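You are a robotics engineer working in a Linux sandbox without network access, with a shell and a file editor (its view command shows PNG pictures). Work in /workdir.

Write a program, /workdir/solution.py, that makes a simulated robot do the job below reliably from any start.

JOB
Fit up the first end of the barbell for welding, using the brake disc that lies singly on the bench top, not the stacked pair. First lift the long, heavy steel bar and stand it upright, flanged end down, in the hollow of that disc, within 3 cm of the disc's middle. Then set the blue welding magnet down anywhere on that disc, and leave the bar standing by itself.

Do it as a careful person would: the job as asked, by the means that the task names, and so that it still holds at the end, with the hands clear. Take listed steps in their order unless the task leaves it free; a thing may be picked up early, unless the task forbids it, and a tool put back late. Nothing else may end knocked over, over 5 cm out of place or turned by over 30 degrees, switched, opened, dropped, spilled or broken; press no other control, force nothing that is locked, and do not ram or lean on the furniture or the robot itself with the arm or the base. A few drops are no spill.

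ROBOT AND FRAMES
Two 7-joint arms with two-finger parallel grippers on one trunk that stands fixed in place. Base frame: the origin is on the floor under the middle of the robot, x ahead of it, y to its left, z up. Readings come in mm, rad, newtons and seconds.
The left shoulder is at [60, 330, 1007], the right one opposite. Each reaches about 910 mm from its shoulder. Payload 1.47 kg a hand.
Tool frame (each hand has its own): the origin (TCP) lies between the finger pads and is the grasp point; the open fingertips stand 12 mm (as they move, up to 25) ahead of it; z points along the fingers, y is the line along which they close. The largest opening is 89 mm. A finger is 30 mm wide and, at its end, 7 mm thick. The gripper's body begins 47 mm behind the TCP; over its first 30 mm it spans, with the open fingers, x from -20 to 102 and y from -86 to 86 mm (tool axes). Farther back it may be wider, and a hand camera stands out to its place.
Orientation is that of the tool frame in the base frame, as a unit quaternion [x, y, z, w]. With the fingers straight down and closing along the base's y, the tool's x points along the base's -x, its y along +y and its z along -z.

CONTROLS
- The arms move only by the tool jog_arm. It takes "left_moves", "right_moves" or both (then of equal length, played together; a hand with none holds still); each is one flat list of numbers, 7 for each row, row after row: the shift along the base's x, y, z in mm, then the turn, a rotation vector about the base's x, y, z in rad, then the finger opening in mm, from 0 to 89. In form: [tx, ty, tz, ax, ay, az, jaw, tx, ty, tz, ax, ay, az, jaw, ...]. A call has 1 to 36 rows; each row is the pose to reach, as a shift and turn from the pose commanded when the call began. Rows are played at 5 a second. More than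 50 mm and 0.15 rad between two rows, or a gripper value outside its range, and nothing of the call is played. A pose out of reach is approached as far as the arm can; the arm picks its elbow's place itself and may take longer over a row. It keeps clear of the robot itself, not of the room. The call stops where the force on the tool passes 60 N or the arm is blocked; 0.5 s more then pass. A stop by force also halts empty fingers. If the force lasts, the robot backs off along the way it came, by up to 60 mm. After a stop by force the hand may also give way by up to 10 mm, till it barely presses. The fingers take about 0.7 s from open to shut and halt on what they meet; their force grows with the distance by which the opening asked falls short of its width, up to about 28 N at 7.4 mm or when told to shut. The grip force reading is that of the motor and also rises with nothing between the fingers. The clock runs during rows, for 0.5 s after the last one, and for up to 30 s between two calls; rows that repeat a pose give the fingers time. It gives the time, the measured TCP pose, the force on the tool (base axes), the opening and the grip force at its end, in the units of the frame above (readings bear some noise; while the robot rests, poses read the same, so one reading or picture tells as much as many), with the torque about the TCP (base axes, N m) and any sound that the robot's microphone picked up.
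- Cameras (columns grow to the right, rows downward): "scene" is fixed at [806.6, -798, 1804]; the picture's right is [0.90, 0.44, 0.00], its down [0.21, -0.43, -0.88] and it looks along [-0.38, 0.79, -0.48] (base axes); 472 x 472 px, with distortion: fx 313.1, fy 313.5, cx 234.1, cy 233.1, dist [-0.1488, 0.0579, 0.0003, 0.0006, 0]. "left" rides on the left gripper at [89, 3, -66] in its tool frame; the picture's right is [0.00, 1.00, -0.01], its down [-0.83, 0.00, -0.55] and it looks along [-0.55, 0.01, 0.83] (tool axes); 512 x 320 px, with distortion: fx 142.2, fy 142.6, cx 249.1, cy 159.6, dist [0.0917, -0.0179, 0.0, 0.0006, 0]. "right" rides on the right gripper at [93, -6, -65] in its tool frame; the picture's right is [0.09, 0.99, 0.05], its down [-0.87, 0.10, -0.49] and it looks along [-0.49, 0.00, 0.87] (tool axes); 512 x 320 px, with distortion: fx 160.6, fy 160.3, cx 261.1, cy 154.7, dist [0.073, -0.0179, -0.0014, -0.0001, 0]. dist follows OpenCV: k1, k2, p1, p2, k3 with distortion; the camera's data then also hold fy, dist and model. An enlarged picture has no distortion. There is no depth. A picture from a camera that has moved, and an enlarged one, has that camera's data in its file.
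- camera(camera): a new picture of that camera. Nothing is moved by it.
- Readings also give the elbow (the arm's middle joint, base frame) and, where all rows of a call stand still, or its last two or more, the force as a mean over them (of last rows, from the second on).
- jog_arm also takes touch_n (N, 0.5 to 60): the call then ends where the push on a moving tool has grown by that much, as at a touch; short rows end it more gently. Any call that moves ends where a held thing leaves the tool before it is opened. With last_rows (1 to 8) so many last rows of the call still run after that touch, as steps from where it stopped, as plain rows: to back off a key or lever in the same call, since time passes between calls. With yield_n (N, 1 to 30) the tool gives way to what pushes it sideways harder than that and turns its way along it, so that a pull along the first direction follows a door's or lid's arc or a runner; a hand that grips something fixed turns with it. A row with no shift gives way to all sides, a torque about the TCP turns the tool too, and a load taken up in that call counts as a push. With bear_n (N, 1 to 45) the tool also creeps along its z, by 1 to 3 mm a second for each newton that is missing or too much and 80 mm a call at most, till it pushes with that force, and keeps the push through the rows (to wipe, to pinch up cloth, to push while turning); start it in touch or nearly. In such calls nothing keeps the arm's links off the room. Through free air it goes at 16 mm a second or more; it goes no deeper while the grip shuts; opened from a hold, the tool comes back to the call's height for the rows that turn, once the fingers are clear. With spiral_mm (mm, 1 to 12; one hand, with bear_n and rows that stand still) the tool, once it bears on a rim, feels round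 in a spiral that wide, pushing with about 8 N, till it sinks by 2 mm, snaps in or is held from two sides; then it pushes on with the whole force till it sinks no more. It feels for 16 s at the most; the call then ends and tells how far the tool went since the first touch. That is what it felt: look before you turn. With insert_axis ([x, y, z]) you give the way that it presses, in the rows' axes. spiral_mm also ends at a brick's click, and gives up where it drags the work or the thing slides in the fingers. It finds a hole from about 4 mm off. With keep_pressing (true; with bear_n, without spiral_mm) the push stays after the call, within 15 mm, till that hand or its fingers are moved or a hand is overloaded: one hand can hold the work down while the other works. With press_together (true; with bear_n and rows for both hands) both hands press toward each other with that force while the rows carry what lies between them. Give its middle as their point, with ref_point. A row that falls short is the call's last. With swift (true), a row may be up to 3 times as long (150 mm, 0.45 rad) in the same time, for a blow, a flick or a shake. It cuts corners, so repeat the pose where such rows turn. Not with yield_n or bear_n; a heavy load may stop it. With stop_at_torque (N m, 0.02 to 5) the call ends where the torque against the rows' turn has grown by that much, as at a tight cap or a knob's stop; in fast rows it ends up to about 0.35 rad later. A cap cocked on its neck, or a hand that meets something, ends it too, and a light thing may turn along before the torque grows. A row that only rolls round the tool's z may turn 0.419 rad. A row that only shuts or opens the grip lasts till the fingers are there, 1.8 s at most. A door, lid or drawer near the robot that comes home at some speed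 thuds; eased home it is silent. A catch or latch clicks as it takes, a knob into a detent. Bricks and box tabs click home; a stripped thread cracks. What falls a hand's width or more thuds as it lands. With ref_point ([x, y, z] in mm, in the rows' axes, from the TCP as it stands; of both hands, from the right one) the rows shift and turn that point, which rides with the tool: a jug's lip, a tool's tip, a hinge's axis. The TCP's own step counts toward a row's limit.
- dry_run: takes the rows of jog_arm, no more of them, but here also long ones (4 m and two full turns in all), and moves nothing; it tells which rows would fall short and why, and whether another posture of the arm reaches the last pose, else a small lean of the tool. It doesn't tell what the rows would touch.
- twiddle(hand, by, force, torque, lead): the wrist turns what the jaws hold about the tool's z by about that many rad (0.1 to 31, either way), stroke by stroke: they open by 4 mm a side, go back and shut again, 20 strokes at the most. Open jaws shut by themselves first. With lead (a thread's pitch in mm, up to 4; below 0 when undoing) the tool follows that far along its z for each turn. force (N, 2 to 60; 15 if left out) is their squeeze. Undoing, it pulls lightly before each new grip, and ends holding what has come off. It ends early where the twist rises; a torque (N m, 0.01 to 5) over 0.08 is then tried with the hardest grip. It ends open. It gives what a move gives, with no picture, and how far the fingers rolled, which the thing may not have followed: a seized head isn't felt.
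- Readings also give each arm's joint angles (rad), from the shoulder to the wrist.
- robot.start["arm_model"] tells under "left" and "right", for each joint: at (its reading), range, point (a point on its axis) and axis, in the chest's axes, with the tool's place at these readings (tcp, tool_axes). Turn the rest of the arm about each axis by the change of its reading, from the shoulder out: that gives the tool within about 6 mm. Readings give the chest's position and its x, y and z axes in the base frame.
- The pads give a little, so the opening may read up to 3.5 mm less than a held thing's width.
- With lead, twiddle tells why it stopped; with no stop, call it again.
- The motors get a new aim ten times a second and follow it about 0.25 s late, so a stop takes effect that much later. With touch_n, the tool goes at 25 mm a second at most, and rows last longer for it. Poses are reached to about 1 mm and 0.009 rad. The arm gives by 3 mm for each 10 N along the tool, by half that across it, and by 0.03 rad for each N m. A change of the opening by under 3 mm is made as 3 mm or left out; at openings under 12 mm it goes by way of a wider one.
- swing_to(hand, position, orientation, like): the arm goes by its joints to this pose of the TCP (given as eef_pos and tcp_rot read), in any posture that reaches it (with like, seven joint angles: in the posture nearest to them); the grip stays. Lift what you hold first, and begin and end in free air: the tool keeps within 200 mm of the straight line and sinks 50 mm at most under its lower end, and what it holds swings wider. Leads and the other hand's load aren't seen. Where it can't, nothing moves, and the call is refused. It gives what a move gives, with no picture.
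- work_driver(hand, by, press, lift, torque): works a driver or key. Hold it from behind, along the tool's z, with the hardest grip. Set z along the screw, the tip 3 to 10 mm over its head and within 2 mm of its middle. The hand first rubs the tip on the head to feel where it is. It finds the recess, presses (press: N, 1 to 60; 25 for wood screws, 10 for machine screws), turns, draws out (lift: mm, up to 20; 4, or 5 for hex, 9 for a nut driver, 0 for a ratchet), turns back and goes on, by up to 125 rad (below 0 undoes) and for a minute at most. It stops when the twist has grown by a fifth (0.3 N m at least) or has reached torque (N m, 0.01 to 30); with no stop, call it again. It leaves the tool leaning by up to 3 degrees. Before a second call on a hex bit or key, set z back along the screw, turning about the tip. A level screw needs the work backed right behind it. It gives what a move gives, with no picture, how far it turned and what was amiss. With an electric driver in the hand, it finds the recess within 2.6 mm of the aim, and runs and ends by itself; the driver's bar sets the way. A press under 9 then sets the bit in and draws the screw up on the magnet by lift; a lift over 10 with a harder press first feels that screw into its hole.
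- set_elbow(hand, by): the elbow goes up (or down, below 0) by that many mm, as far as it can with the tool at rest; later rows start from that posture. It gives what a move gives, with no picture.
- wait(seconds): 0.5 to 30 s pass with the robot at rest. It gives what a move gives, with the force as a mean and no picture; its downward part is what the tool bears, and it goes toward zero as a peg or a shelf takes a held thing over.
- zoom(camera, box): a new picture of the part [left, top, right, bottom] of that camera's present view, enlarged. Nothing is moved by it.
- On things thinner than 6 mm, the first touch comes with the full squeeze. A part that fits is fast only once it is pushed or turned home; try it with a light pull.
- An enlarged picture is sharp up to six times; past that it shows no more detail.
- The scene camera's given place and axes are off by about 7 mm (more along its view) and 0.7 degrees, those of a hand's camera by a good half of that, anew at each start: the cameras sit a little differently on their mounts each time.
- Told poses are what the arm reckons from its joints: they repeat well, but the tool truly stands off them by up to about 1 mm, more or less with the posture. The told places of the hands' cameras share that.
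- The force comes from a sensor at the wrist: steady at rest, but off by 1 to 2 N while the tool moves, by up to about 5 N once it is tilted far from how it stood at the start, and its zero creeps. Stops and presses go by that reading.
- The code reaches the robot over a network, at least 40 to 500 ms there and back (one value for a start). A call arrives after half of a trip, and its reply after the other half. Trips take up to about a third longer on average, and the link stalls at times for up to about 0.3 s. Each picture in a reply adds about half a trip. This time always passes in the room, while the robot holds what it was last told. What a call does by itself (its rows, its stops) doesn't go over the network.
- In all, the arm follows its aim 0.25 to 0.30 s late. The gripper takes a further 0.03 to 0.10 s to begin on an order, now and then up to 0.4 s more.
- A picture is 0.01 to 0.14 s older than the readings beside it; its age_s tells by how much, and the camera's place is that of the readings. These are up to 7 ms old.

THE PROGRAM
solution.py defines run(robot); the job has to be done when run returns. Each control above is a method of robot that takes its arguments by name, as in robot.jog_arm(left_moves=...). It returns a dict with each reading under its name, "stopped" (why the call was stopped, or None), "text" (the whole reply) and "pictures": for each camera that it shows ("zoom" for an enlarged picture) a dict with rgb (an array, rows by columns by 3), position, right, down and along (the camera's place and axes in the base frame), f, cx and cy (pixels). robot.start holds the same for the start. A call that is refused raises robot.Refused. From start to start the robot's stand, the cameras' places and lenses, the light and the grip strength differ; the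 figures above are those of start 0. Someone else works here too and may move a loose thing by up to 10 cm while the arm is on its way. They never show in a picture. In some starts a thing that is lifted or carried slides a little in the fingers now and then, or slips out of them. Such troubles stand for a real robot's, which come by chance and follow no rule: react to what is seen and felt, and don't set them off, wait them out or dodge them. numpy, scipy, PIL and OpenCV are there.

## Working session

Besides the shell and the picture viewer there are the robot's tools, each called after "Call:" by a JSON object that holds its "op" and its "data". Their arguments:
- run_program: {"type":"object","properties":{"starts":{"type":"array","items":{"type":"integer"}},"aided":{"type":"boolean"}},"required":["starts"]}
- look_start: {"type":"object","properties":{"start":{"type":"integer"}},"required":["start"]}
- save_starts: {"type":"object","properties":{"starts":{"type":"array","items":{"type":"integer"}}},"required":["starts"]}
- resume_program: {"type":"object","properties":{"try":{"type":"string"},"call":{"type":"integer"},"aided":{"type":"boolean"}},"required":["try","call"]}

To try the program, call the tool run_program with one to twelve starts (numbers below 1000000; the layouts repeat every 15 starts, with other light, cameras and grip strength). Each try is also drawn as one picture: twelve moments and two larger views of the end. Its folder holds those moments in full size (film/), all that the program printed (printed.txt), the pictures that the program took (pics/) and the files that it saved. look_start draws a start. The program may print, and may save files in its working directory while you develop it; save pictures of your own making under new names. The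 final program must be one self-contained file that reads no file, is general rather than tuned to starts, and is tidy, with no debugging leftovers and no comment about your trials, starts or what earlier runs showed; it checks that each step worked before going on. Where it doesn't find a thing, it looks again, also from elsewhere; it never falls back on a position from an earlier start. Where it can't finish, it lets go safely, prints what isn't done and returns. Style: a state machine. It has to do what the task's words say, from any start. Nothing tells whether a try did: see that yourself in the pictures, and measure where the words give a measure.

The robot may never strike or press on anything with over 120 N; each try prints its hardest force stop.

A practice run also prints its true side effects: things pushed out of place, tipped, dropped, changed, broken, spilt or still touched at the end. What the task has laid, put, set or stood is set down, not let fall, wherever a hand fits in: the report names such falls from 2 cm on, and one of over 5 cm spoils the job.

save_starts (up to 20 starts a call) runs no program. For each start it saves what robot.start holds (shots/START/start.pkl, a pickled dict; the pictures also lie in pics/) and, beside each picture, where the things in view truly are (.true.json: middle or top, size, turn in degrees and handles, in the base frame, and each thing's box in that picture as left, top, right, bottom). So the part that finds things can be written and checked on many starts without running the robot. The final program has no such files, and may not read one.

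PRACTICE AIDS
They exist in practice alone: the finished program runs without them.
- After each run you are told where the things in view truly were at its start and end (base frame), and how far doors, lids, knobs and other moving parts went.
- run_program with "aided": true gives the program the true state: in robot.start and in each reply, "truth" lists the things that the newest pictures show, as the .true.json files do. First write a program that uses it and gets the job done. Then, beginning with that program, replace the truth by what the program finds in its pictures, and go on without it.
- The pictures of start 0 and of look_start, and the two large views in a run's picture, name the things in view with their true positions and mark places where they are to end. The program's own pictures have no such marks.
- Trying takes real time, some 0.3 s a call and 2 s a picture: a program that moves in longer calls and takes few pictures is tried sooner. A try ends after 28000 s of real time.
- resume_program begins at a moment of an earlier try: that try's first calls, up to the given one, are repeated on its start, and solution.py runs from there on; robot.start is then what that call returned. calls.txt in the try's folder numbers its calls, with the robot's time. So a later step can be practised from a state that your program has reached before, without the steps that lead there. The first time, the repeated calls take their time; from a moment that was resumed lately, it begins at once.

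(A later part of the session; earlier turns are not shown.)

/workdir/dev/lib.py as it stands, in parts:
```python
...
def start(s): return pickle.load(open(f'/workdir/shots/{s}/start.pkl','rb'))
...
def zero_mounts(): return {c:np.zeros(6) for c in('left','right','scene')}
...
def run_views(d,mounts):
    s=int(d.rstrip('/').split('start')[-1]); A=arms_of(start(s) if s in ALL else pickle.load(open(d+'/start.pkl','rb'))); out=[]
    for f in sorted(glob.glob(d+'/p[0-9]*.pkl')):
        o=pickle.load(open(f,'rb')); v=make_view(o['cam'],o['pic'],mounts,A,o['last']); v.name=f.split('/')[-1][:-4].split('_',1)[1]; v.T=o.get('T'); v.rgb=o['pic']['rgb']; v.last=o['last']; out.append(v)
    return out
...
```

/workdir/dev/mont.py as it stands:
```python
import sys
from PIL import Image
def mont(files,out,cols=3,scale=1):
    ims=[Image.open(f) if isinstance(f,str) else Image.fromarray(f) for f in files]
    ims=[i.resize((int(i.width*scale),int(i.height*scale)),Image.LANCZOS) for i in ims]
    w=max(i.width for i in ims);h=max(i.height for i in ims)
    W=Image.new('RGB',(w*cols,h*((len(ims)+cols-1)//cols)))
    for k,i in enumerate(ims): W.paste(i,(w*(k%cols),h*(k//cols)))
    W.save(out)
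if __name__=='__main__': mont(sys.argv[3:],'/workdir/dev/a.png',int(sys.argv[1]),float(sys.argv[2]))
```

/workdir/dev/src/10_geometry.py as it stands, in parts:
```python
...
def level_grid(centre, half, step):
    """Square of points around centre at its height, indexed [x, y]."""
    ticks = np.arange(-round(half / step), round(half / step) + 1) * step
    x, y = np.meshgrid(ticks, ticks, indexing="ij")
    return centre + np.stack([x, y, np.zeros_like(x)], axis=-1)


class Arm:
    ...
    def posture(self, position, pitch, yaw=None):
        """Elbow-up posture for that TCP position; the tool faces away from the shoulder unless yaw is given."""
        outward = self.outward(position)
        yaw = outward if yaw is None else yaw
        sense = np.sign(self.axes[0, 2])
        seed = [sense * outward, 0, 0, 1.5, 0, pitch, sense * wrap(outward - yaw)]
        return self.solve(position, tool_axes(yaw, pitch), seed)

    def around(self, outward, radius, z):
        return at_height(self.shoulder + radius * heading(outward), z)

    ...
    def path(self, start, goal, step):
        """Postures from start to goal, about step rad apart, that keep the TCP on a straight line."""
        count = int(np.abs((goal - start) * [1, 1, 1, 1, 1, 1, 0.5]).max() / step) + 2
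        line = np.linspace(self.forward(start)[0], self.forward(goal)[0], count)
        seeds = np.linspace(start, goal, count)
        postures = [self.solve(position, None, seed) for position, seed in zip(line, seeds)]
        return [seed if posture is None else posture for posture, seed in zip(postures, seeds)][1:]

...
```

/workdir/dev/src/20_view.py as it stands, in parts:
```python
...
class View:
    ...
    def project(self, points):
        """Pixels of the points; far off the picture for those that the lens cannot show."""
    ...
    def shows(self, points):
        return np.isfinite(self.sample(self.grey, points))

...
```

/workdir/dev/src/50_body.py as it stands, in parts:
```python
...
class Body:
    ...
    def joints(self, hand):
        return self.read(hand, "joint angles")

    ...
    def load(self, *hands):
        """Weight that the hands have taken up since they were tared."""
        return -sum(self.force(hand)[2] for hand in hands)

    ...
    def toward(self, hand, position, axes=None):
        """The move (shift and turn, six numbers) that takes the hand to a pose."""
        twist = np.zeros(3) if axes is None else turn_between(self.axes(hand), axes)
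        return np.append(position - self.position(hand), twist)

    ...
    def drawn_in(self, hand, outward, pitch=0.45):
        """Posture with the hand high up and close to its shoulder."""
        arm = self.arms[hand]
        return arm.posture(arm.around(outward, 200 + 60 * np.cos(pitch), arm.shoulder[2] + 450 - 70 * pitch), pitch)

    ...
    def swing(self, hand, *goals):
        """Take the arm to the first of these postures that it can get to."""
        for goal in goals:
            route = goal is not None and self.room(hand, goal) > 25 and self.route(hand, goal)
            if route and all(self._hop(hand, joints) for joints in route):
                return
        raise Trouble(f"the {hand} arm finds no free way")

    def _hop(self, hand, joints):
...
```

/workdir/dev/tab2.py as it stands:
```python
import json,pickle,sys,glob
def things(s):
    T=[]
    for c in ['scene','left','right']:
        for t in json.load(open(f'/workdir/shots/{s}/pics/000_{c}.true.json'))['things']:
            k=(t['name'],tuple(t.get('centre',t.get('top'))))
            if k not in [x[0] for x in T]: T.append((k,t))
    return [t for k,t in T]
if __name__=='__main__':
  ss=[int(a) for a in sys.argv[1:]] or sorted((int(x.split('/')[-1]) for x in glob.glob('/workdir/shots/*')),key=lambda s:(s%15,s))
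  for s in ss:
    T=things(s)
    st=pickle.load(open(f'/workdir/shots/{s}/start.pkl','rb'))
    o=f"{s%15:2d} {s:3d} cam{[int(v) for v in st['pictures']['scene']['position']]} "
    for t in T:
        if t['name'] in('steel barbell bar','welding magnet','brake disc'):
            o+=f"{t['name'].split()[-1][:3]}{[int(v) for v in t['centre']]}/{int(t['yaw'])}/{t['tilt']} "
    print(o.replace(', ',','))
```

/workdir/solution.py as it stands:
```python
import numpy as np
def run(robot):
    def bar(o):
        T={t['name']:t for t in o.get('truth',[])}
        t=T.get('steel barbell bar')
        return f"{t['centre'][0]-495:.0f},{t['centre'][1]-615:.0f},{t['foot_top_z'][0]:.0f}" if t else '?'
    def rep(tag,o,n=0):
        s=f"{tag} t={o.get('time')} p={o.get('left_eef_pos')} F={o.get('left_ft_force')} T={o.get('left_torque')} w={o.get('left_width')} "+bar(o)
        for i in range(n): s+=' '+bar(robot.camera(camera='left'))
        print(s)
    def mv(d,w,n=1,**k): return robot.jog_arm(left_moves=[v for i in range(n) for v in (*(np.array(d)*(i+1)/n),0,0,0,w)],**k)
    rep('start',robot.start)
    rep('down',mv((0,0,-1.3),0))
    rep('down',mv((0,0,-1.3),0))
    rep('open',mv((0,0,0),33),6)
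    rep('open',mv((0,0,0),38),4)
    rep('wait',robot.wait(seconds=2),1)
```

```bash
cd /workdir && python3 - <<'EOF'
import glob,pickle,numpy as np
np.set_printoptions(precision=2,suppress=True,linewidth=200)
for d in ('012_start5','012_start9','012_start13','012_start26'):
    print(d); was=None
    for f in sorted(glob.glob(f'runs/{d}/p0*.pkl')):
        o=pickle.load(open(f,'rb'))['last']
        if o['time']==was or 'survey' in f or 'magnet' in f or 'inspect' in f: continue
        was=o['time']; print('  ',f.split('/')[-1][:16],np.array(o['left_joint angles']),np.array(o['right_joint angles']))
st=pickle.load(open('runs/012_start5/start.pkl','rb')); print(st['arm_model']['left']['range'])
EOF
```

```text
012_start5
   p006_plan_holds_ [ 0.64 -0.48  0.    2.27 -0.    0.17  0.  ] [ 0.24 -1.05  0.    1.98  0.01  1.1  -0.  ]
   p008_reach_bar_l [ 0.3  -0.95  0.    2.92 -0.02 -0.4   0.02] [ 0.2  -0.26  0.39  2.   -0.35 -0.48  0.45]
   p010_reach_bar_l [ 0.3  -0.62  0.01  2.76 -0.01 -0.57  0.02] [ 0.08 -0.02  0.66  1.78 -0.02 -0.45  0.04]
   p012_reach_bar_l [ 0.31 -0.41 -0.01  2.62 -0.03 -0.63  0.03] [ 0.28  0.19  0.63  1.56  0.26 -0.42 -0.38]
   p014_carry_bar_l [ 0.3  -0.34  0.    2.29 -0.02 -0.38  0.02] [ 0.94  0.47 -0.22  0.86  0.5   0.   -0.41]
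   p017_carry_bar_l [ 0.37  0.09  0.23  1.84 -0.01 -0.35 -0.01] [ 0.7   0.08 -0.15  1.38  0.54 -0.15 -0.54]
   p020_plumb_bar_l [ 0.65 -0.48 -0.    2.29 -0.    0.14  0.  ] [ 0.48 -0.   -0.06  1.28  2.83 -0.04 -2.83]
   p023_release_bar [ 0.65 -0.48 -0.    2.29 -0.    0.14  0.  ] [ 0.48  0.01 -0.06  1.27  2.8  -0.06 -2.8 ]
012_start9
   p006_plan_holds_ [ 0.23 -1.06  0.    1.98  0.02  1.09 -0.01] [ 0.68 -1.09  0.    2.75  0.01  0.31 -0.  ]
   p008_reach_bar_l [ 0.15 -1.09 -0.01  2.1  -0.02  0.56  0.01] [ 0.94 -0.16  0.02  2.34  0.01 -0.6  -0.01]
   p010_reach_bar_l [ 0.13 -0.92 -0.    2.08 -0.02  0.41  0.02] [ 0.94  0.05  0.02  2.1  -0.02 -0.58  0.02]
   p012_reach_bar_l [ 0.14 -0.78 -0.01  2.02 -0.02  0.32  0.01] [ 0.95  0.21  0.02  1.9   0.01 -0.53 -0.02]
   p014_carry_bar_l [ 0.15 -0.48 -0.01  1.57 -0.01  0.49  0.01] [ 0.94  0.31  0.03  1.52  0.01 -0.25 -0.02]
   p017_carry_bar_l [ 0.2  -0.26  0.24  1.38 -0.06  0.45  0.12] [ 1.36 -0.12 -0.36  1.95  0.89 -0.43 -0.88]
   p020_plumb_bar_l [ 0.24 -0.3   0.29  1.66 -0.06  0.2   0.14] [ 0.67 -1.09  0.01  2.77  0.    0.27  0.  ]
   p023_release_bar [ 0.24 -0.3   0.29  1.66 -0.06  0.2   0.14] [ 0.68 -1.09  0.    2.77  0.    0.27  0.  ]
012_start13
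   p006_plan_holds_ [ 0.24 -1.05  0.    1.98  0.01  1.1  -0.  ] [ 0.61 -1.18  0.01  2.93  0.01  0.3  -0.01]
   p008_reach_bar_l [ 0.25 -1.06  0.    2.07  0.02  0.56 -0.01] [ 0.92 -0.35  0.    2.48 -0.01 -0.56  0.01]
   p010_reach_bar_l [ 0.25 -0.89  0.01  2.04  0.02  0.43 -0.01] [ 0.92 -0.12  0.01  2.26 -0.01 -0.57  0.01]
   p012_reach_bar_l [ 0.26 -0.75  0.    1.98  0.02  0.34 -0.02] [ 0.91  0.04  0.03  2.08  0.03 -0.55 -0.03]
   p014_carry_bar_l [ 0.23 -0.46  0.02  1.54  0.02  0.49  0.  ] [ 0.92  0.14  0.02  1.74  0.06 -0.31 -0.05]
   p017_carry_bar_l [ 0.32 -0.16  0.22  1.27 -0.01  0.46  0.06] [ 0.82 -0.21  0.03  2.09  0.57 -0.36 -0.53]
   p020_plumb_bar_l [ 0.36 -0.16  0.26  1.5   0.03  0.23  0.02] [ 0.61 -1.19  0.01  2.95  0.01  0.27 -0.01]
   p023_lower_bar_l [ 0.35 -0.19  0.28  1.53 -0.    0.22  0.05] [ 0.61 -1.19  0.01  2.94  0.02  0.28 -0.01]
   p026_release_bar [ 0.35 -0.18  0.28  1.51 -0.01  0.23  0.05] [ 0.61 -1.19  0.    2.94  0.02  0.27 -0.01]
012_start26
   p006_plan_holds_ [ 0.24 -1.06  0.    1.98  0.01  1.09 -0.01] [ 0.71 -0.6   0.01  2.72  0.05 -0.15 -0.04]
   p008_reach_bar_l [-0.07 -1.17 -0.    2.38 -0.01  0.36  0.  ] [ 0.9   0.23  0.1   2.1   0.02 -0.75 -0.04]
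   p010_reach_bar_l [-0.07 -0.96 -0.    2.33 -0.01  0.21  0.  ] [ 0.97  0.42  0.03  1.81  0.01 -0.67 -0.02]
   p012_reach_bar_l [-0.09 -0.8   0.01  2.26 -0.01  0.1   0.02] [ 0.98  0.59  0.04  1.55  0.02 -0.57 -0.03]
   p014_carry_bar_l [-0.07 -0.56 -0.01  1.88 -0.01  0.25 -0.  ] [ 0.99  0.71  0.03  1.14  0.02 -0.26 -0.04]
   p017_carry_bar_l [ 0.03 -0.35  0.23  1.69 -0.01  0.24  0.09] [ 1.18  0.23 -0.32  1.87  0.37 -0.5  -0.25]
   p020_plumb_bar_l [ 0.02 -0.32  0.32  1.81 -0.05  0.07  0.15] [ 0.71 -0.6   0.01  2.74  0.03 -0.19 -0.02]
   p023_release_bar [ 0.02 -0.31  0.33  1.81 -0.05  0.08  0.15] [ 0.71 -0.6   0.01  2.74  0.03 -0.19 -0.02]
[[-3.05433, 3.05433], [-2.02458, 2.05949], [-3.05433, 3.05433], [-0.05236, 3.15905], [-3.05433, 3.05433], [-1.65806, 3.10669], [-3.05433, 3.05433]]
```

```bash
cd /workdir && cat dev/src/*.py > solution.py && cat >> solution.py <<'EOF'
def run(robot):
    np.set_printoptions(precision=2,suppress=True,linewidth=200)
    j=Job(robot); b=j.body; h='right'; a=b.arms[h]; f=open('log.txt','w')
    b.jog({h: b.toward(h, a.around(0, 200, a.shoulder[2] + 340))})
    b.swing(h,b.drawn_in(h,0.25))
    rng=np.random.default_rng(0)
    def go(q):
        q0=b.joints(h); ok=b._hop(h,q); e=np.abs(b.joints(h)-q).max()
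        print('OK ' if ok and e<0.3 else 'BAD',ok,'from',q0,'like',q,'got',b.joints(h) if e>0.1 else '',file=f,flush=True)
        return e<0.3
    for i in range(50):
        out=rng.uniform(-0.2,0.5); r=rng.uniform(250,420); z=rng.uniform(1250,1450); p=rng.uniform(0,1.2)
        q=a.posture(a.around(out,r,z),p,out+rng.uniform(-0.8,0.8)*(p>0.9)) if i%2 else b.drawn_in(h,0.0 if i%4 else out)
        if q is None: continue
        if not go(q): go(q) or go(q+rng.normal(0,0.02,7))
EOF
```

```text
(no output)
```

Call:
{"op": "resume_program", "data": {"try": "012_start26", "call": 1}}

```text
start 26: the program ran to its end; ended at 218 s after 97 calls; force stops 0; side effects: none; picture: runs/017_start26/film.png
truly, at the start (base frame, mm): steel barbell bar middle [509.0, 364.0, 1323.0], turned -90.0 degrees; rusty disc hub top [564.0, 105.0, 849.0], turned -102.0 degrees; welding magnet middle [438.0, -118.0, 850.0], turned -90.0 degrees; brake disc middle [564.0, 105.0, 864.0], turned -90.0 degrees; lid middle [797.0, 226.0, 994.0], turned 39.0 degrees
truly, at the end (base frame, mm): steel barbell bar middle [509.0, 364.0, 1323.0], turned -90.0 degrees; rusty disc hub top [564.0, 105.0, 849.0], turned -102.0 degrees; welding magnet middle [438.0, -118.0, 850.0], turned -90.0 degrees; brake disc middle [564.0, 105.0, 864.0], turned -90.0 degrees
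truly, parts that move: helmet visor flap turns from 0 (shut) to 100 (open) degrees: 99.7 at the start, 99.7 to 99.7 on the way, 99.7 at the end
```

```bash
cd /workdir && sed -E 's/ +/ /g' runs/017_start26/log.txt | cut -c1-170 | head -60
```

```text
OK True from [ 0.27 -1.06 -0. 1.99 -0.01 1.09 0.01] like [ 0.25 -1.06 0. 1.98 -0. 1.09 0. ] got 
OK True from [ 0.24 -1.05 -0. 1.98 0.01 1.09 -0.01] like [ 0.37 -0.47 0. 1.58 -0. 1.33 0. ] got 
BAD True from [ 0.35 -0.47 0.01 1.58 0.01 1.33 -0. ] like [ 0. -1.06 0. 1.98 -0. 1.09 0. ] got [-0.96 -0.54 0.07 1.27 -2.33 -1.5 2.61]
BAD True from [-0.96 -0.54 0.07 1.27 -2.33 -1.5 2.61] like [ 0. -1.06 0. 1.98 -0. 1.09 0. ] got [-0.96 -0.54 0.07 1.27 -2.33 -1.5 2.61]
BAD True from [-0.96 -0.54 0.07 1.27 -2.33 -1.5 2.61] like [-0. -1.08 -0.01 1.97 -0.01 1.1 0.02] got [-0.9 -0.54 0.01 1.25 -2.35 -1.5 2.64]
OK True from [-0.9 -0.54 0.01 1.25 -2.35 -1.5 2.64] like [-0.18 -0.86 0. 1.8 -0. 1.41 0. ] got 
OK True from [-0.17 -0.86 -0. 1.8 -0. 1.41 0. ] like [ 0.07 -1.06 0. 1.98 -0. 1.09 0. ] got 
BAD True from [ 0.06 -1.05 0. 1.98 0. 1.09 -0. ] like [ 0.26 -1.05 0. 2.57 -0. 0.21 0. ] got [-0.09 -1.07 0.26 2.51 0.86 0.34 -0.64]
OK True from [-0.09 -1.07 0.26 2.51 0.86 0.34 -0.64] like [ 0.26 -1.05 0. 2.57 -0. 0.21 0. ] got 
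OK True from [ 0.26 -1.05 0. 2.57 0. 0.21 0. ] like [ 0. -1.06 0. 1.98 -0. 1.09 0. ] got 
OK True from [ 0. -1.06 0. 1.99 -0. 1.09 0. ] like [ 0.45 -1.09 0. 2.29 -0. 0.76 0. ] got 
OK True from [ 0.45 -1.09 0.01 2.29 0.01 0.77 -0.01] like [ 0.04 -1.06 0. 1.98 -0. 1.09 0. ] got 
OK True from [ 0.04 -1.05 0. 1.98 0. 1.09 0. ] like [ 0.23 -0.58 0.14 1.36 -0.24 1.8 0.43] got 
BAD False from [ 0.21 -0.58 0.15 1.36 -0.23 1.79 0.42] like [ 0. -1.06 0. 1.98 -0. 1.09 0. ] got [ 0.21 -0.58 0.15 1.36 -0.23 1.79 0.42]
BAD False from [ 0.21 -0.58 0.15 1.36 -0.23 1.79 0.42] like [ 0. -1.06 0. 1.98 -0. 1.09 0. ] got [ 0.21 -0.58 0.15 1.36 -0.23 1.79 0.42]
BAD False from [ 0.21 -0.58 0.15 1.36 -0.23 1.79 0.42] like [ 0.01 -1.04 -0.02 1.97 -0.01 1.07 0.04] got [ 0.21 -0.58 0.15 1.36 -0.23 1.79 0.42]
BAD True from [ 0.21 -0.58 0.15 1.36 -0.23 1.79 0.42] like [ 0.21 -1.16 0. 2.36 -0. 0.61 0. ] got [ 1.25 -0.78 -0.08 1.83 2.05 -1.19 -2.27]
BAD True from [ 1.25 -0.78 -0.08 1.83 2.05 -1.19 -2.27] like [ 0.21 -1.16 0. 2.36 -0. 0.61 0. ] got [ 1.25 -0.78 -0.08 1.83 2.05 -1.19 -2.27]
BAD True from [ 1.25 -0.78 -0.08 1.83 2.05 -1.19 -2.27] like [ 0.22 -1.2 0. 2.37 0.02 0.6 0.04] got [ 1.27 -0.81 -0.04 1.84 2.03 -1.2 -2.21]
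OK True from [ 1.27 -0.81 -0.04 1.84 2.03 -1.2 -2.21] like [ 0.5 -1.06 0. 1.98 -0. 1.09 0. ] got 
OK True from [ 0.48 -1.06 0. 1.99 0.01 1.09 -0.01] like [ 0.15 -0.86 0. 1.97 -0. 0.95 0. ] got 
OK True from [ 0.14 -0.86 0. 1.98 0.01 0.95 -0.01] like [ 0. -1.06 0. 1.98 -0. 1.09 0. ] got 
OK True from [ 0. -1.06 0. 1.98 0. 1.09 -0. ] like [ 0.38 -0.38 -0.13 1.74 0.39 1.46 -0.95] got 
BAD True from [ 0.39 -0.38 -0.14 1.75 0.39 1.45 -0.95] like [ 0.47 -1.06 0. 1.98 -0. 1.09 0. ] got [-0.37 -0.52 0.07 1.24 -2.43 -1.46 2.67]
BAD True from [-0.37 -0.52 0.07 1.24 -2.43 -1.46 2.67] like [ 0.47 -1.06 0. 1.98 -0. 1.09 0. ] got [-0.43 -0.53 0.07 1.25 -2.39 -1.48 2.65]
BAD True from [-0.43 -0.53 0.07 1.25 -2.39 -1.48 2.65] like [ 0.46 -1.08 -0.03 1.99 0.02 1.09 -0.02] got [-0.46 -0.53 0.01 1.29 -2.32 -1.5 2.59]
OK True from [-0.46 -0.53 0.01 1.29 -2.32 -1.5 2.59] like [ 0.11 -0.65 0. 2.07 -0. 1.03 0. ] got 
BAD True from [ 0.11 -0.65 0. 2.07 0. 1.03 0. ] like [ 0. -1.06 0. 1.98 -0. 1.09 0. ] got [-0.99 -0.54 0.08 1.27 -2.31 -1.51 2.6 ]
BAD True from [-0.99 -0.54 0.08 1.27 -2.31 -1.51 2.6 ] like [ 0. -1.06 0. 1.98 -0. 1.09 0. ] got [-0.99 -0.54 0.08 1.27 -2.31 -1.51 2.6 ]
BAD True from [-0.99 -0.54 0.08 1.27 -2.31 -1.51 2.6 ] like [ 0. -1.04 -0.01 2.01 0.01 1.11 0.02] got [-0.96 -0.53 0.11 1.33 -2.36 -1.49 2.63]
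BAD True from [-0.96 -0.53 0.11 1.33 -2.36 -1.49 2.63] like [ 0.48 -1.13 0. 2.57 -0. 0.42 0. ] got [-0.27 -0.8 0.11 2.08 -2.2 -0.86 2.28]
BAD True from [-0.27 -0.8 0.11 2.08 -2.2 -0.86 2.28] like [ 0.48 -1.13 0. 2.57 -0. 0.42 0. ] got [-0.7 -0.87 0.22 2.13 -1.89 -1.12 2.06]
BAD True from [-0.7 -0.87 0.22 2.13 -1.89 -1.12 2.06] like [ 0.46 -1.16 0.01 2.56 -0.02 0.4 0.01] got [-0.69 -0.89 0.18 2.11 -1.88 -1.12 2.06]
OK True from [-0.69 -0.89 0.18 2.11 -1.88 -1.12 2.06] like [ 0.09 -1.06 0. 1.98 -0. 1.09 0. ] got 
OK True from [ 0.09 -1.06 0. 1.98 0. 1.09 0. ] like [ 0.09 -0.42 0.14 1.41 -0.31 1.72 0.63] got 
BAD False from [ 0.07 -0.42 0.16 1.42 -0.3 1.71 0.63] like [ 0. -1.06 0. 1.98 -0. 1.09 0. ] got [ 0.07 -0.42 0.16 1.42 -0.3 1.71 0.63]
BAD False from [ 0.07 -0.42 0.16 1.42 -0.3 1.71 0.63] like [ 0. -1.06 0. 1.98 -0. 1.09 0. ] got [ 0.07 -0.42 0.16 1.42 -0.3 1.71 0.63]
BAD False from [ 0.07 -0.42 0.16 1.42 -0.3 1.71 0.63] like [-0.01 -1.09 -0. 1.97 0.02 1.09 0. ] got [ 0.07 -0.42 0.16 1.42 -0.3 1.71 0.63]
OK True from [ 0.07 -0.42 0.16 1.42 -0.3 1.71 0.63] like [ 0.36 -0.38 0.12 1.68 -0.36 1.49 0.86] got 
BAD True from [ 0.33 -0.38 0.14 1.68 -0.35 1.49 0.85] like [ 0.07 -1.06 0. 1.98 -0. 1.09 0. ] got [-0.89 -0.53 0.08 1.26 -2.34 -1.5 2.62]
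BAD True from [-0.89 -0.53 0.08 1.26 -2.34 -1.5 2.62] like [ 0.07 -1.06 0. 1.98 -0. 1.09 0. ] got [-0.89 -0.53 0.07 1.26 -2.34 -1.5 2.62]
BAD True from [-0.89 -0.53 0.07 1.26 -2.34 -1.5 2.62] like [ 0.06 -1.07 -0. 2.02 -0. 1.09 -0.03] got [-0.88 -0.56 0.08 1.34 -2.37 -1.47 2.57]
OK True from [-0.88 -0.56 0.08 1.34 -2.37 -1.47 2.57] like [ 0.48 -0.71 -0.11 1.87 0.22 1.55 -0.58] got 
BAD True from [ 0.47 -0.71 -0.11 1.86 0.22 1.56 -0.58] like [ 0. -1.06 0. 1.98 -0. 1.09 0. ] got [-0.98 -0.53 0.08 1.26 -2.32 -1.51 2.6 ]
BAD True from [-0.98 -0.53 0.08 1.26 -2.32 -1.51 2.6 ] like [ 0. -1.06 0. 1.98 -0. 1.09 0. ] got [-0.98 -0.53 0.08 1.26 -2.32 -1.51 2.6 ]
BAD True from [-0.98 -0.53 0.08 1.26 -2.32 -1.51 2.6 ] like [ 0.02 -1.09 -0. 1.98 -0.02 1.1 -0. ] got [-0.9 -0.56 0.01 1.27 -2.35 -1.5 2.59]
BAD True from [-0.9 -0.56 0.01 1.27 -2.35 -1.5 2.59] like [ 0.44 -1.06 0. 2.4 -0. 0.46 0. ] got [-0.61 -0.75 0.18 1.88 -2.01 -1.07 2.24]
BAD True from [-0.61 -0.75 0.18 1.88 -2.01 -1.07 2.24] like [ 0.44 -1.06 0. 2.4 -0. 0.46 0. ] got [ 1.7 -0.79 -0.23 1.9 1.86 -1.2 -2.16]
BAD True from [ 1.7 -0.79 -0.23 1.9 1.86 -1.2 -2.16] like [ 0.43 -1.09 -0.03 2.42 -0. 0.45 0.03] got [-0.56 -0.76 0.12 1.92 -2.02 -1.05 2.26]
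OK True from [-0.56 -0.76 0.12 1.92 -2.02 -1.05 2.26] like [ 0.21 -1.06 0. 1.98 -0. 1.09 0. ] got 
OK True from [ 0.21 -1.06 0. 1.99 0. 1.09 -0.01] like [-0.02 -0.25 0.14 1.16 -0.3 1.93 0.73] got 
BAD False from [-0.04 -0.24 0.15 1.16 -0.3 1.94 0.73] like [ 0. -1.06 0. 1.98 -0. 1.09 0. ] got [-0.04 -0.24 0.15 1.16 -0.3 1.94 0.73]
BAD True from [-0.04 -0.24 0.15 1.16 -0.3 1.94 0.73] like [ 0. -1.06 0. 1.98 -0. 1.09 0. ] got [-0.98 -0.53 0.08 1.26 -2.32 -1.51 2.6 ]
BAD False from [-0.98 -0.53 0.08 1.26 -2.32 -1.51 2.6 ] like [-0.03 -1.06 0.03 1.99 0.05 1.08 0.01] got [-0.98 -0.53 0.08 1.26 -2.32 -1.51 2.6 ]
BAD True from [-0.98 -0.53 0.08 1.26 -2.32 -1.51 2.6 ] like [ 0.34 -0.91 0. 2.72 -0. -0.16 0. ] got [-0.28 -0.8 0.09 2.46 -1.53 -0.55 1.54]
BAD True from [-0.28 -0.8 0.09 2.46 -1.53 -0.55 1.54] like [ 0.34 -0.91 0. 2.72 -0. -0.16 0. ] got [ 0.36 -0.87 0.18 2.62 1. -0.15 -0.84]
BAD True from [ 0.36 -0.87 0.18 2.62 1. -0.15 -0.84] like [ 0.4 -0.91 -0.04 2.71 0.01 -0.17 0.03] got [ 0.42 -0.9 0.08 2.66 0.65 -0.15 -0.49]
OK True from [ 0.42 -0.9 0.08 2.66 0.65 -0.15 -0.49] like [ 0.12 -1.06 0. 1.98 -0. 1.09 0. ] got 
OK True from [ 0.12 -1.06 0. 1.99 0. 1.09 -0. ] like [ 0.21 -0.92 0. 1.88 -0. 1.19 0. ] got 
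OK True from [ 0.2 -0.92 0. 1.89 0.01 1.19 -0. ] like [ 0. -1.06 0. 1.98 -0. 1.09 0. ] got 
```

```bash
cd /workdir && python3 - <<'EOF'
import sys; sys.path.insert(0,'dev')
from lib import *
from PIL import Image
rows=[]
for d in ('011_start0','012_start5','012_start9','012_start12','012_start13','012_start14','012_start26'):
    V=run_views('runs/'+d,zero_mounts()); ims=[]
    R=[v for v in V if v.name.startswith('release')][:3]; C=[v for v in V if v.name=='carry_bar_scene'][-1:]
    P=[v for v in V if v.name.startswith('plan')][-2:-1]
    hub=np.array(V[-1].T['rusty disc hub']['top'])
    obs=max(R[:2],key=lambda v:v.shows(level_grid(hub,60,10)).mean())
    for v in P+[obs,R[2]]+C:
        g=level_grid(hub,90,1.0)
        px=v.project(g); im=cv2.remap(np.asarray(v.rgb),px[...,0].astype(np.float32),px[...,1].astype(np.float32),cv2.INTER_CUBIC)
        im=np.clip(im*(250/max(1,np.percentile(im,99))),0,255).astype(np.uint8)
        ims.append(im[::-1,::-1])
    print(d,obs.origin-hub,R[2].origin-hub)
    rows.append(np.vstack(ims))
Image.fromarray(np.hstack(rows)).save('dev/a.png')
EOF
```

```text
011_start0 [-200.7 -109.1  407.6] [ 181.6 -801.   950. ]
012_start5 [-182.1  136.6  400.2] [ 378.2 -709.4 1124.2]
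012_start9 [-179.7 -138.5  394.4] [ 272.5 -555.4 1343.9]
012_start12 [-162.8 -160.3  393.4] [   64.2 -1037.   1236.7]
012_start13 [-179.5 -119.5  462.5] [ 237.9  662.1 1035.9]
012_start14 [-153.6 -334.   392.9] [ 705.6 -114.7 1321. ]
012_start26 [-170.4 -148.3  392.5] [-801.6  496.8 1020.4]
```

View /workdir/dev/a.png

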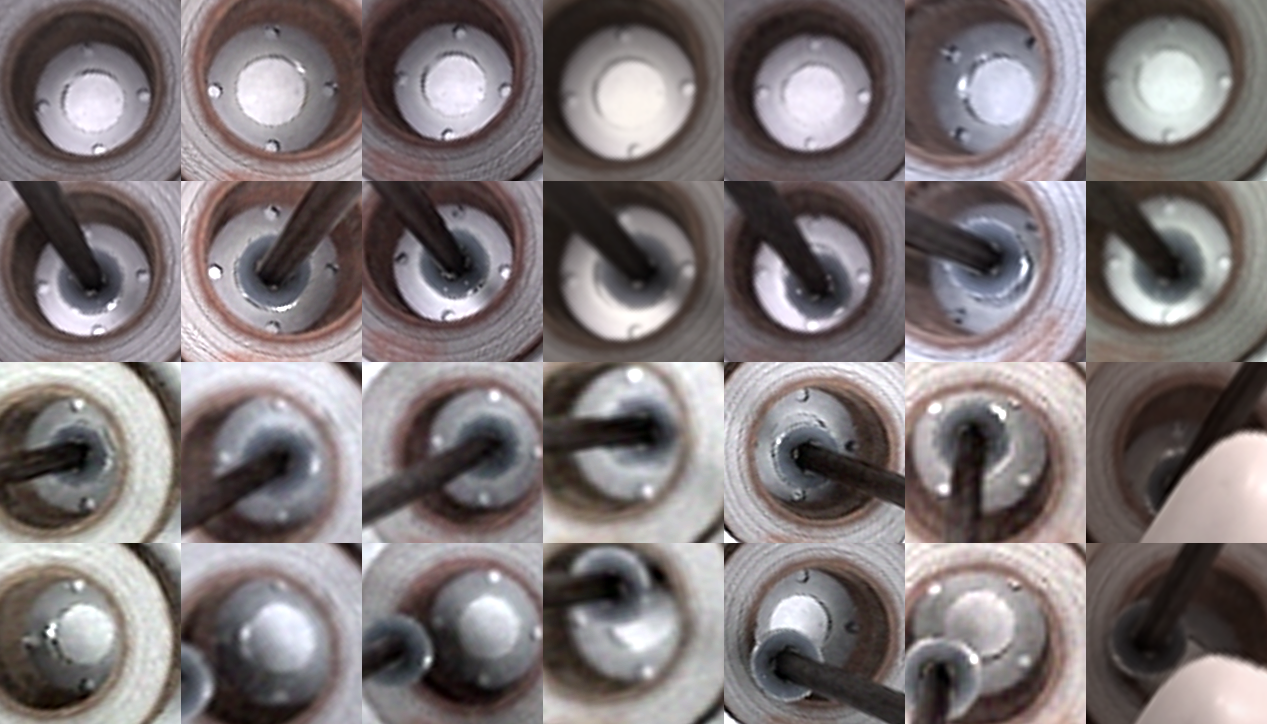

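```bash
cd /workdir && python3 - <<'EOF'
import glob,pickle,numpy as np
from scipy.spatial.transform import Rotation as R
np.set_printoptions(precision=3,suppress=True,linewidth=200)
for d in ('012_start14','012_start12'):
    print(d); was=None
    for f in sorted(glob.glob(f'runs/{d}/p0*.pkl'))[7:55]:
        o=pickle.load(open(f,'rb'))['last']
        if o['time']==was or 'survey' in f or 'magnet' in f or 'inspect' in f: continue
        was=o['time']; print('  ',f.split('/')[-1][:12],np.array(o['left_joint angles']),o['left_eef_pos'],R.from_quat(o['left_tcp_rot']).as_matrix()[2,1:])
EOF
```

```text
012_start14
   p009_plan_ho [-0.442 -1.056 -0.003  1.984 -0.007  1.091  0.007] [288.5, 440.7, 1425.4] [ 0.004 -0.434]
   p011_reach_b [-1.121 -0.909 -0.007  2.007 -0.019  0.225  0.01 ] [183.3, 594.0, 1587.4] [-0.003  0.246]
   p013_reach_b [-1.129 -0.744 -0.003  1.953 -0.021  0.11   0.023] [210.2, 649.9, 1586.6] [0.005 0.248]
   p015_reach_b [-1.124 -0.595 -0.007  1.866 -0.026  0.052  0.019] [232.2, 695.9, 1588.3] [-0.003  0.244]
   p017_carry_b [-1.101 -0.272 -0.023  1.312 -0.026  0.284  0.016] [251.2, 737.0, 1676.8] [-0.001  0.244]
   p020_carry_b [-0.826 -0.134  0.117  1.176  0.077  0.286 -0.061] [440.3, 642.6, 1675.9] [-0.007  0.239]
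   p023_plumb_b [-0.808 -0.106  0.14   1.134  0.068  0.309 -0.052] [457.4, 631.1, 1677.1] [-0.007  0.231]
   p026_lower_b [-0.803 -0.082  0.098  1.096  0.162  0.339 -0.108] [447.3, 651.0, 1677.4] [0.023 0.219]
   p029_plumb_b [-0.735 -0.239  0.051  1.463  0.236  0.133 -0.171] [447.5, 651.1, 1619.1] [0.044 0.215]
   p032_lower_b [-0.81  -0.199  0.143  1.412  0.103  0.164 -0.068] [473.6, 639.0, 1618.0] [0.001 0.191]
   p035_plumb_b [-0.792 -0.218  0.129  1.48   0.11   0.119 -0.072] [475.9, 642.9, 1601.7] [0.006 0.187]
   p038_carry_b [-0.813 -0.122  0.15   1.236  0.052  0.269 -0.024] [475.0, 642.1, 1645.0] [0.006 0.185]
   p041_carry_b [-0.813 -0.122  0.148  1.23   0.052  0.283 -0.026] [475.2, 641.6, 1643.7] [0.003 0.177]
   p044_plumb_b [-0.716 -0.274  0.12   1.595  0.134  0.058 -0.101] [489.9, 611.1, 1582.8] [0.001 0.188]
   p047_lower_b [-0.723 -0.241  0.126  1.553  0.126  0.084 -0.093] [498.0, 617.2, 1582.5] [0.    0.172]
   p050_release [-0.717 -0.234  0.122  1.56   0.127  0.073 -0.098] [501.8, 620.1, 1577.7] [-0.001  0.168]
   p053_plumb_b [-0.723 -0.236  0.124  1.552  0.124  0.105 -0.093] [501.2, 620.6, 1576.5] [-0.001  0.148]
012_start12
   p008_reach_b [-0.372 -0.66  -0.014  2.061 -0.044 -0.079  0.037] [437.2, 482.3, 1539.3] [0.002 0.247]
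   p010_reach_b [-0.389 -0.461  0.002  1.927 -0.04  -0.147  0.044] [496.3, 503.1, 1540.6] [0.002 0.248]
   p012_reach_b [-0.38  -0.298 -0.007  1.798 -0.044 -0.178  0.037] [543.5, 522.5, 1539.0] [-0.007  0.247]
   p014_carry_b [-0.258 -0.002 -0.117  1.237  0.016  0.086 -0.005] [590.4, 540.4, 1620.7] [0.008 0.248]
   p017_plumb_b [-0.154 -0.068 -0.052  1.421  0.082 -0.079 -0.108] [609.7, 454.9, 1597.0] [-0.019  0.292]
   p020_lower_b [-0.119 -0.012 -0.093  1.34   0.206 -0.03  -0.211] [623.8, 469.0, 1596.0] [-0.002  0.269]
   p023_carry_b [ 0.014  0.056 -0.251  1.164  0.171  0.084 -0.157] [624.8, 468.1, 1625.3] [-0.004  0.266]
   p026_carry_b [ 0.124  0.12  -0.138  1.072  0.15   0.122 -0.127] [657.0, 334.7, 1625.7] [0.    0.255]
   p029_plumb_b [ 0.154  0.084 -0.037  1.278  0.188 -0.101 -0.188] [665.2, 276.3, 1588.2] [0.004 0.305]
   p032_lower_b [ 0.161  0.206 -0.072  1.084  0.162  0.026 -0.14 ] [695.6, 275.2, 1588.5] [0.006 0.254]
   p035_plumb_b [ 0.154  0.208 -0.063  1.098  0.164  0.014 -0.143] [699.8, 275.0, 1582.1] [0.007 0.25 ]
   p038_carry_b [ 0.155  0.225 -0.07   1.059  0.148  0.038 -0.124] [702.2, 274.8, 1585.2] [0.005 0.245]
   p044_plumb_b [ 0.195  0.03  -0.098  1.361  0.099 -0.035 -0.08 ] [666.6, 277.3, 1562.7] [0.018 0.215]
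   p047_lower_b [ 0.208  0.094 -0.115  1.262  0.038  0.037 -0.021] [683.6, 268.3, 1561.8] [0.005 0.179]
   p050_release [ 0.206  0.091 -0.113  1.265  0.04   0.035 -0.024] [683.3, 268.6, 1561.4] [0.004 0.179]
```

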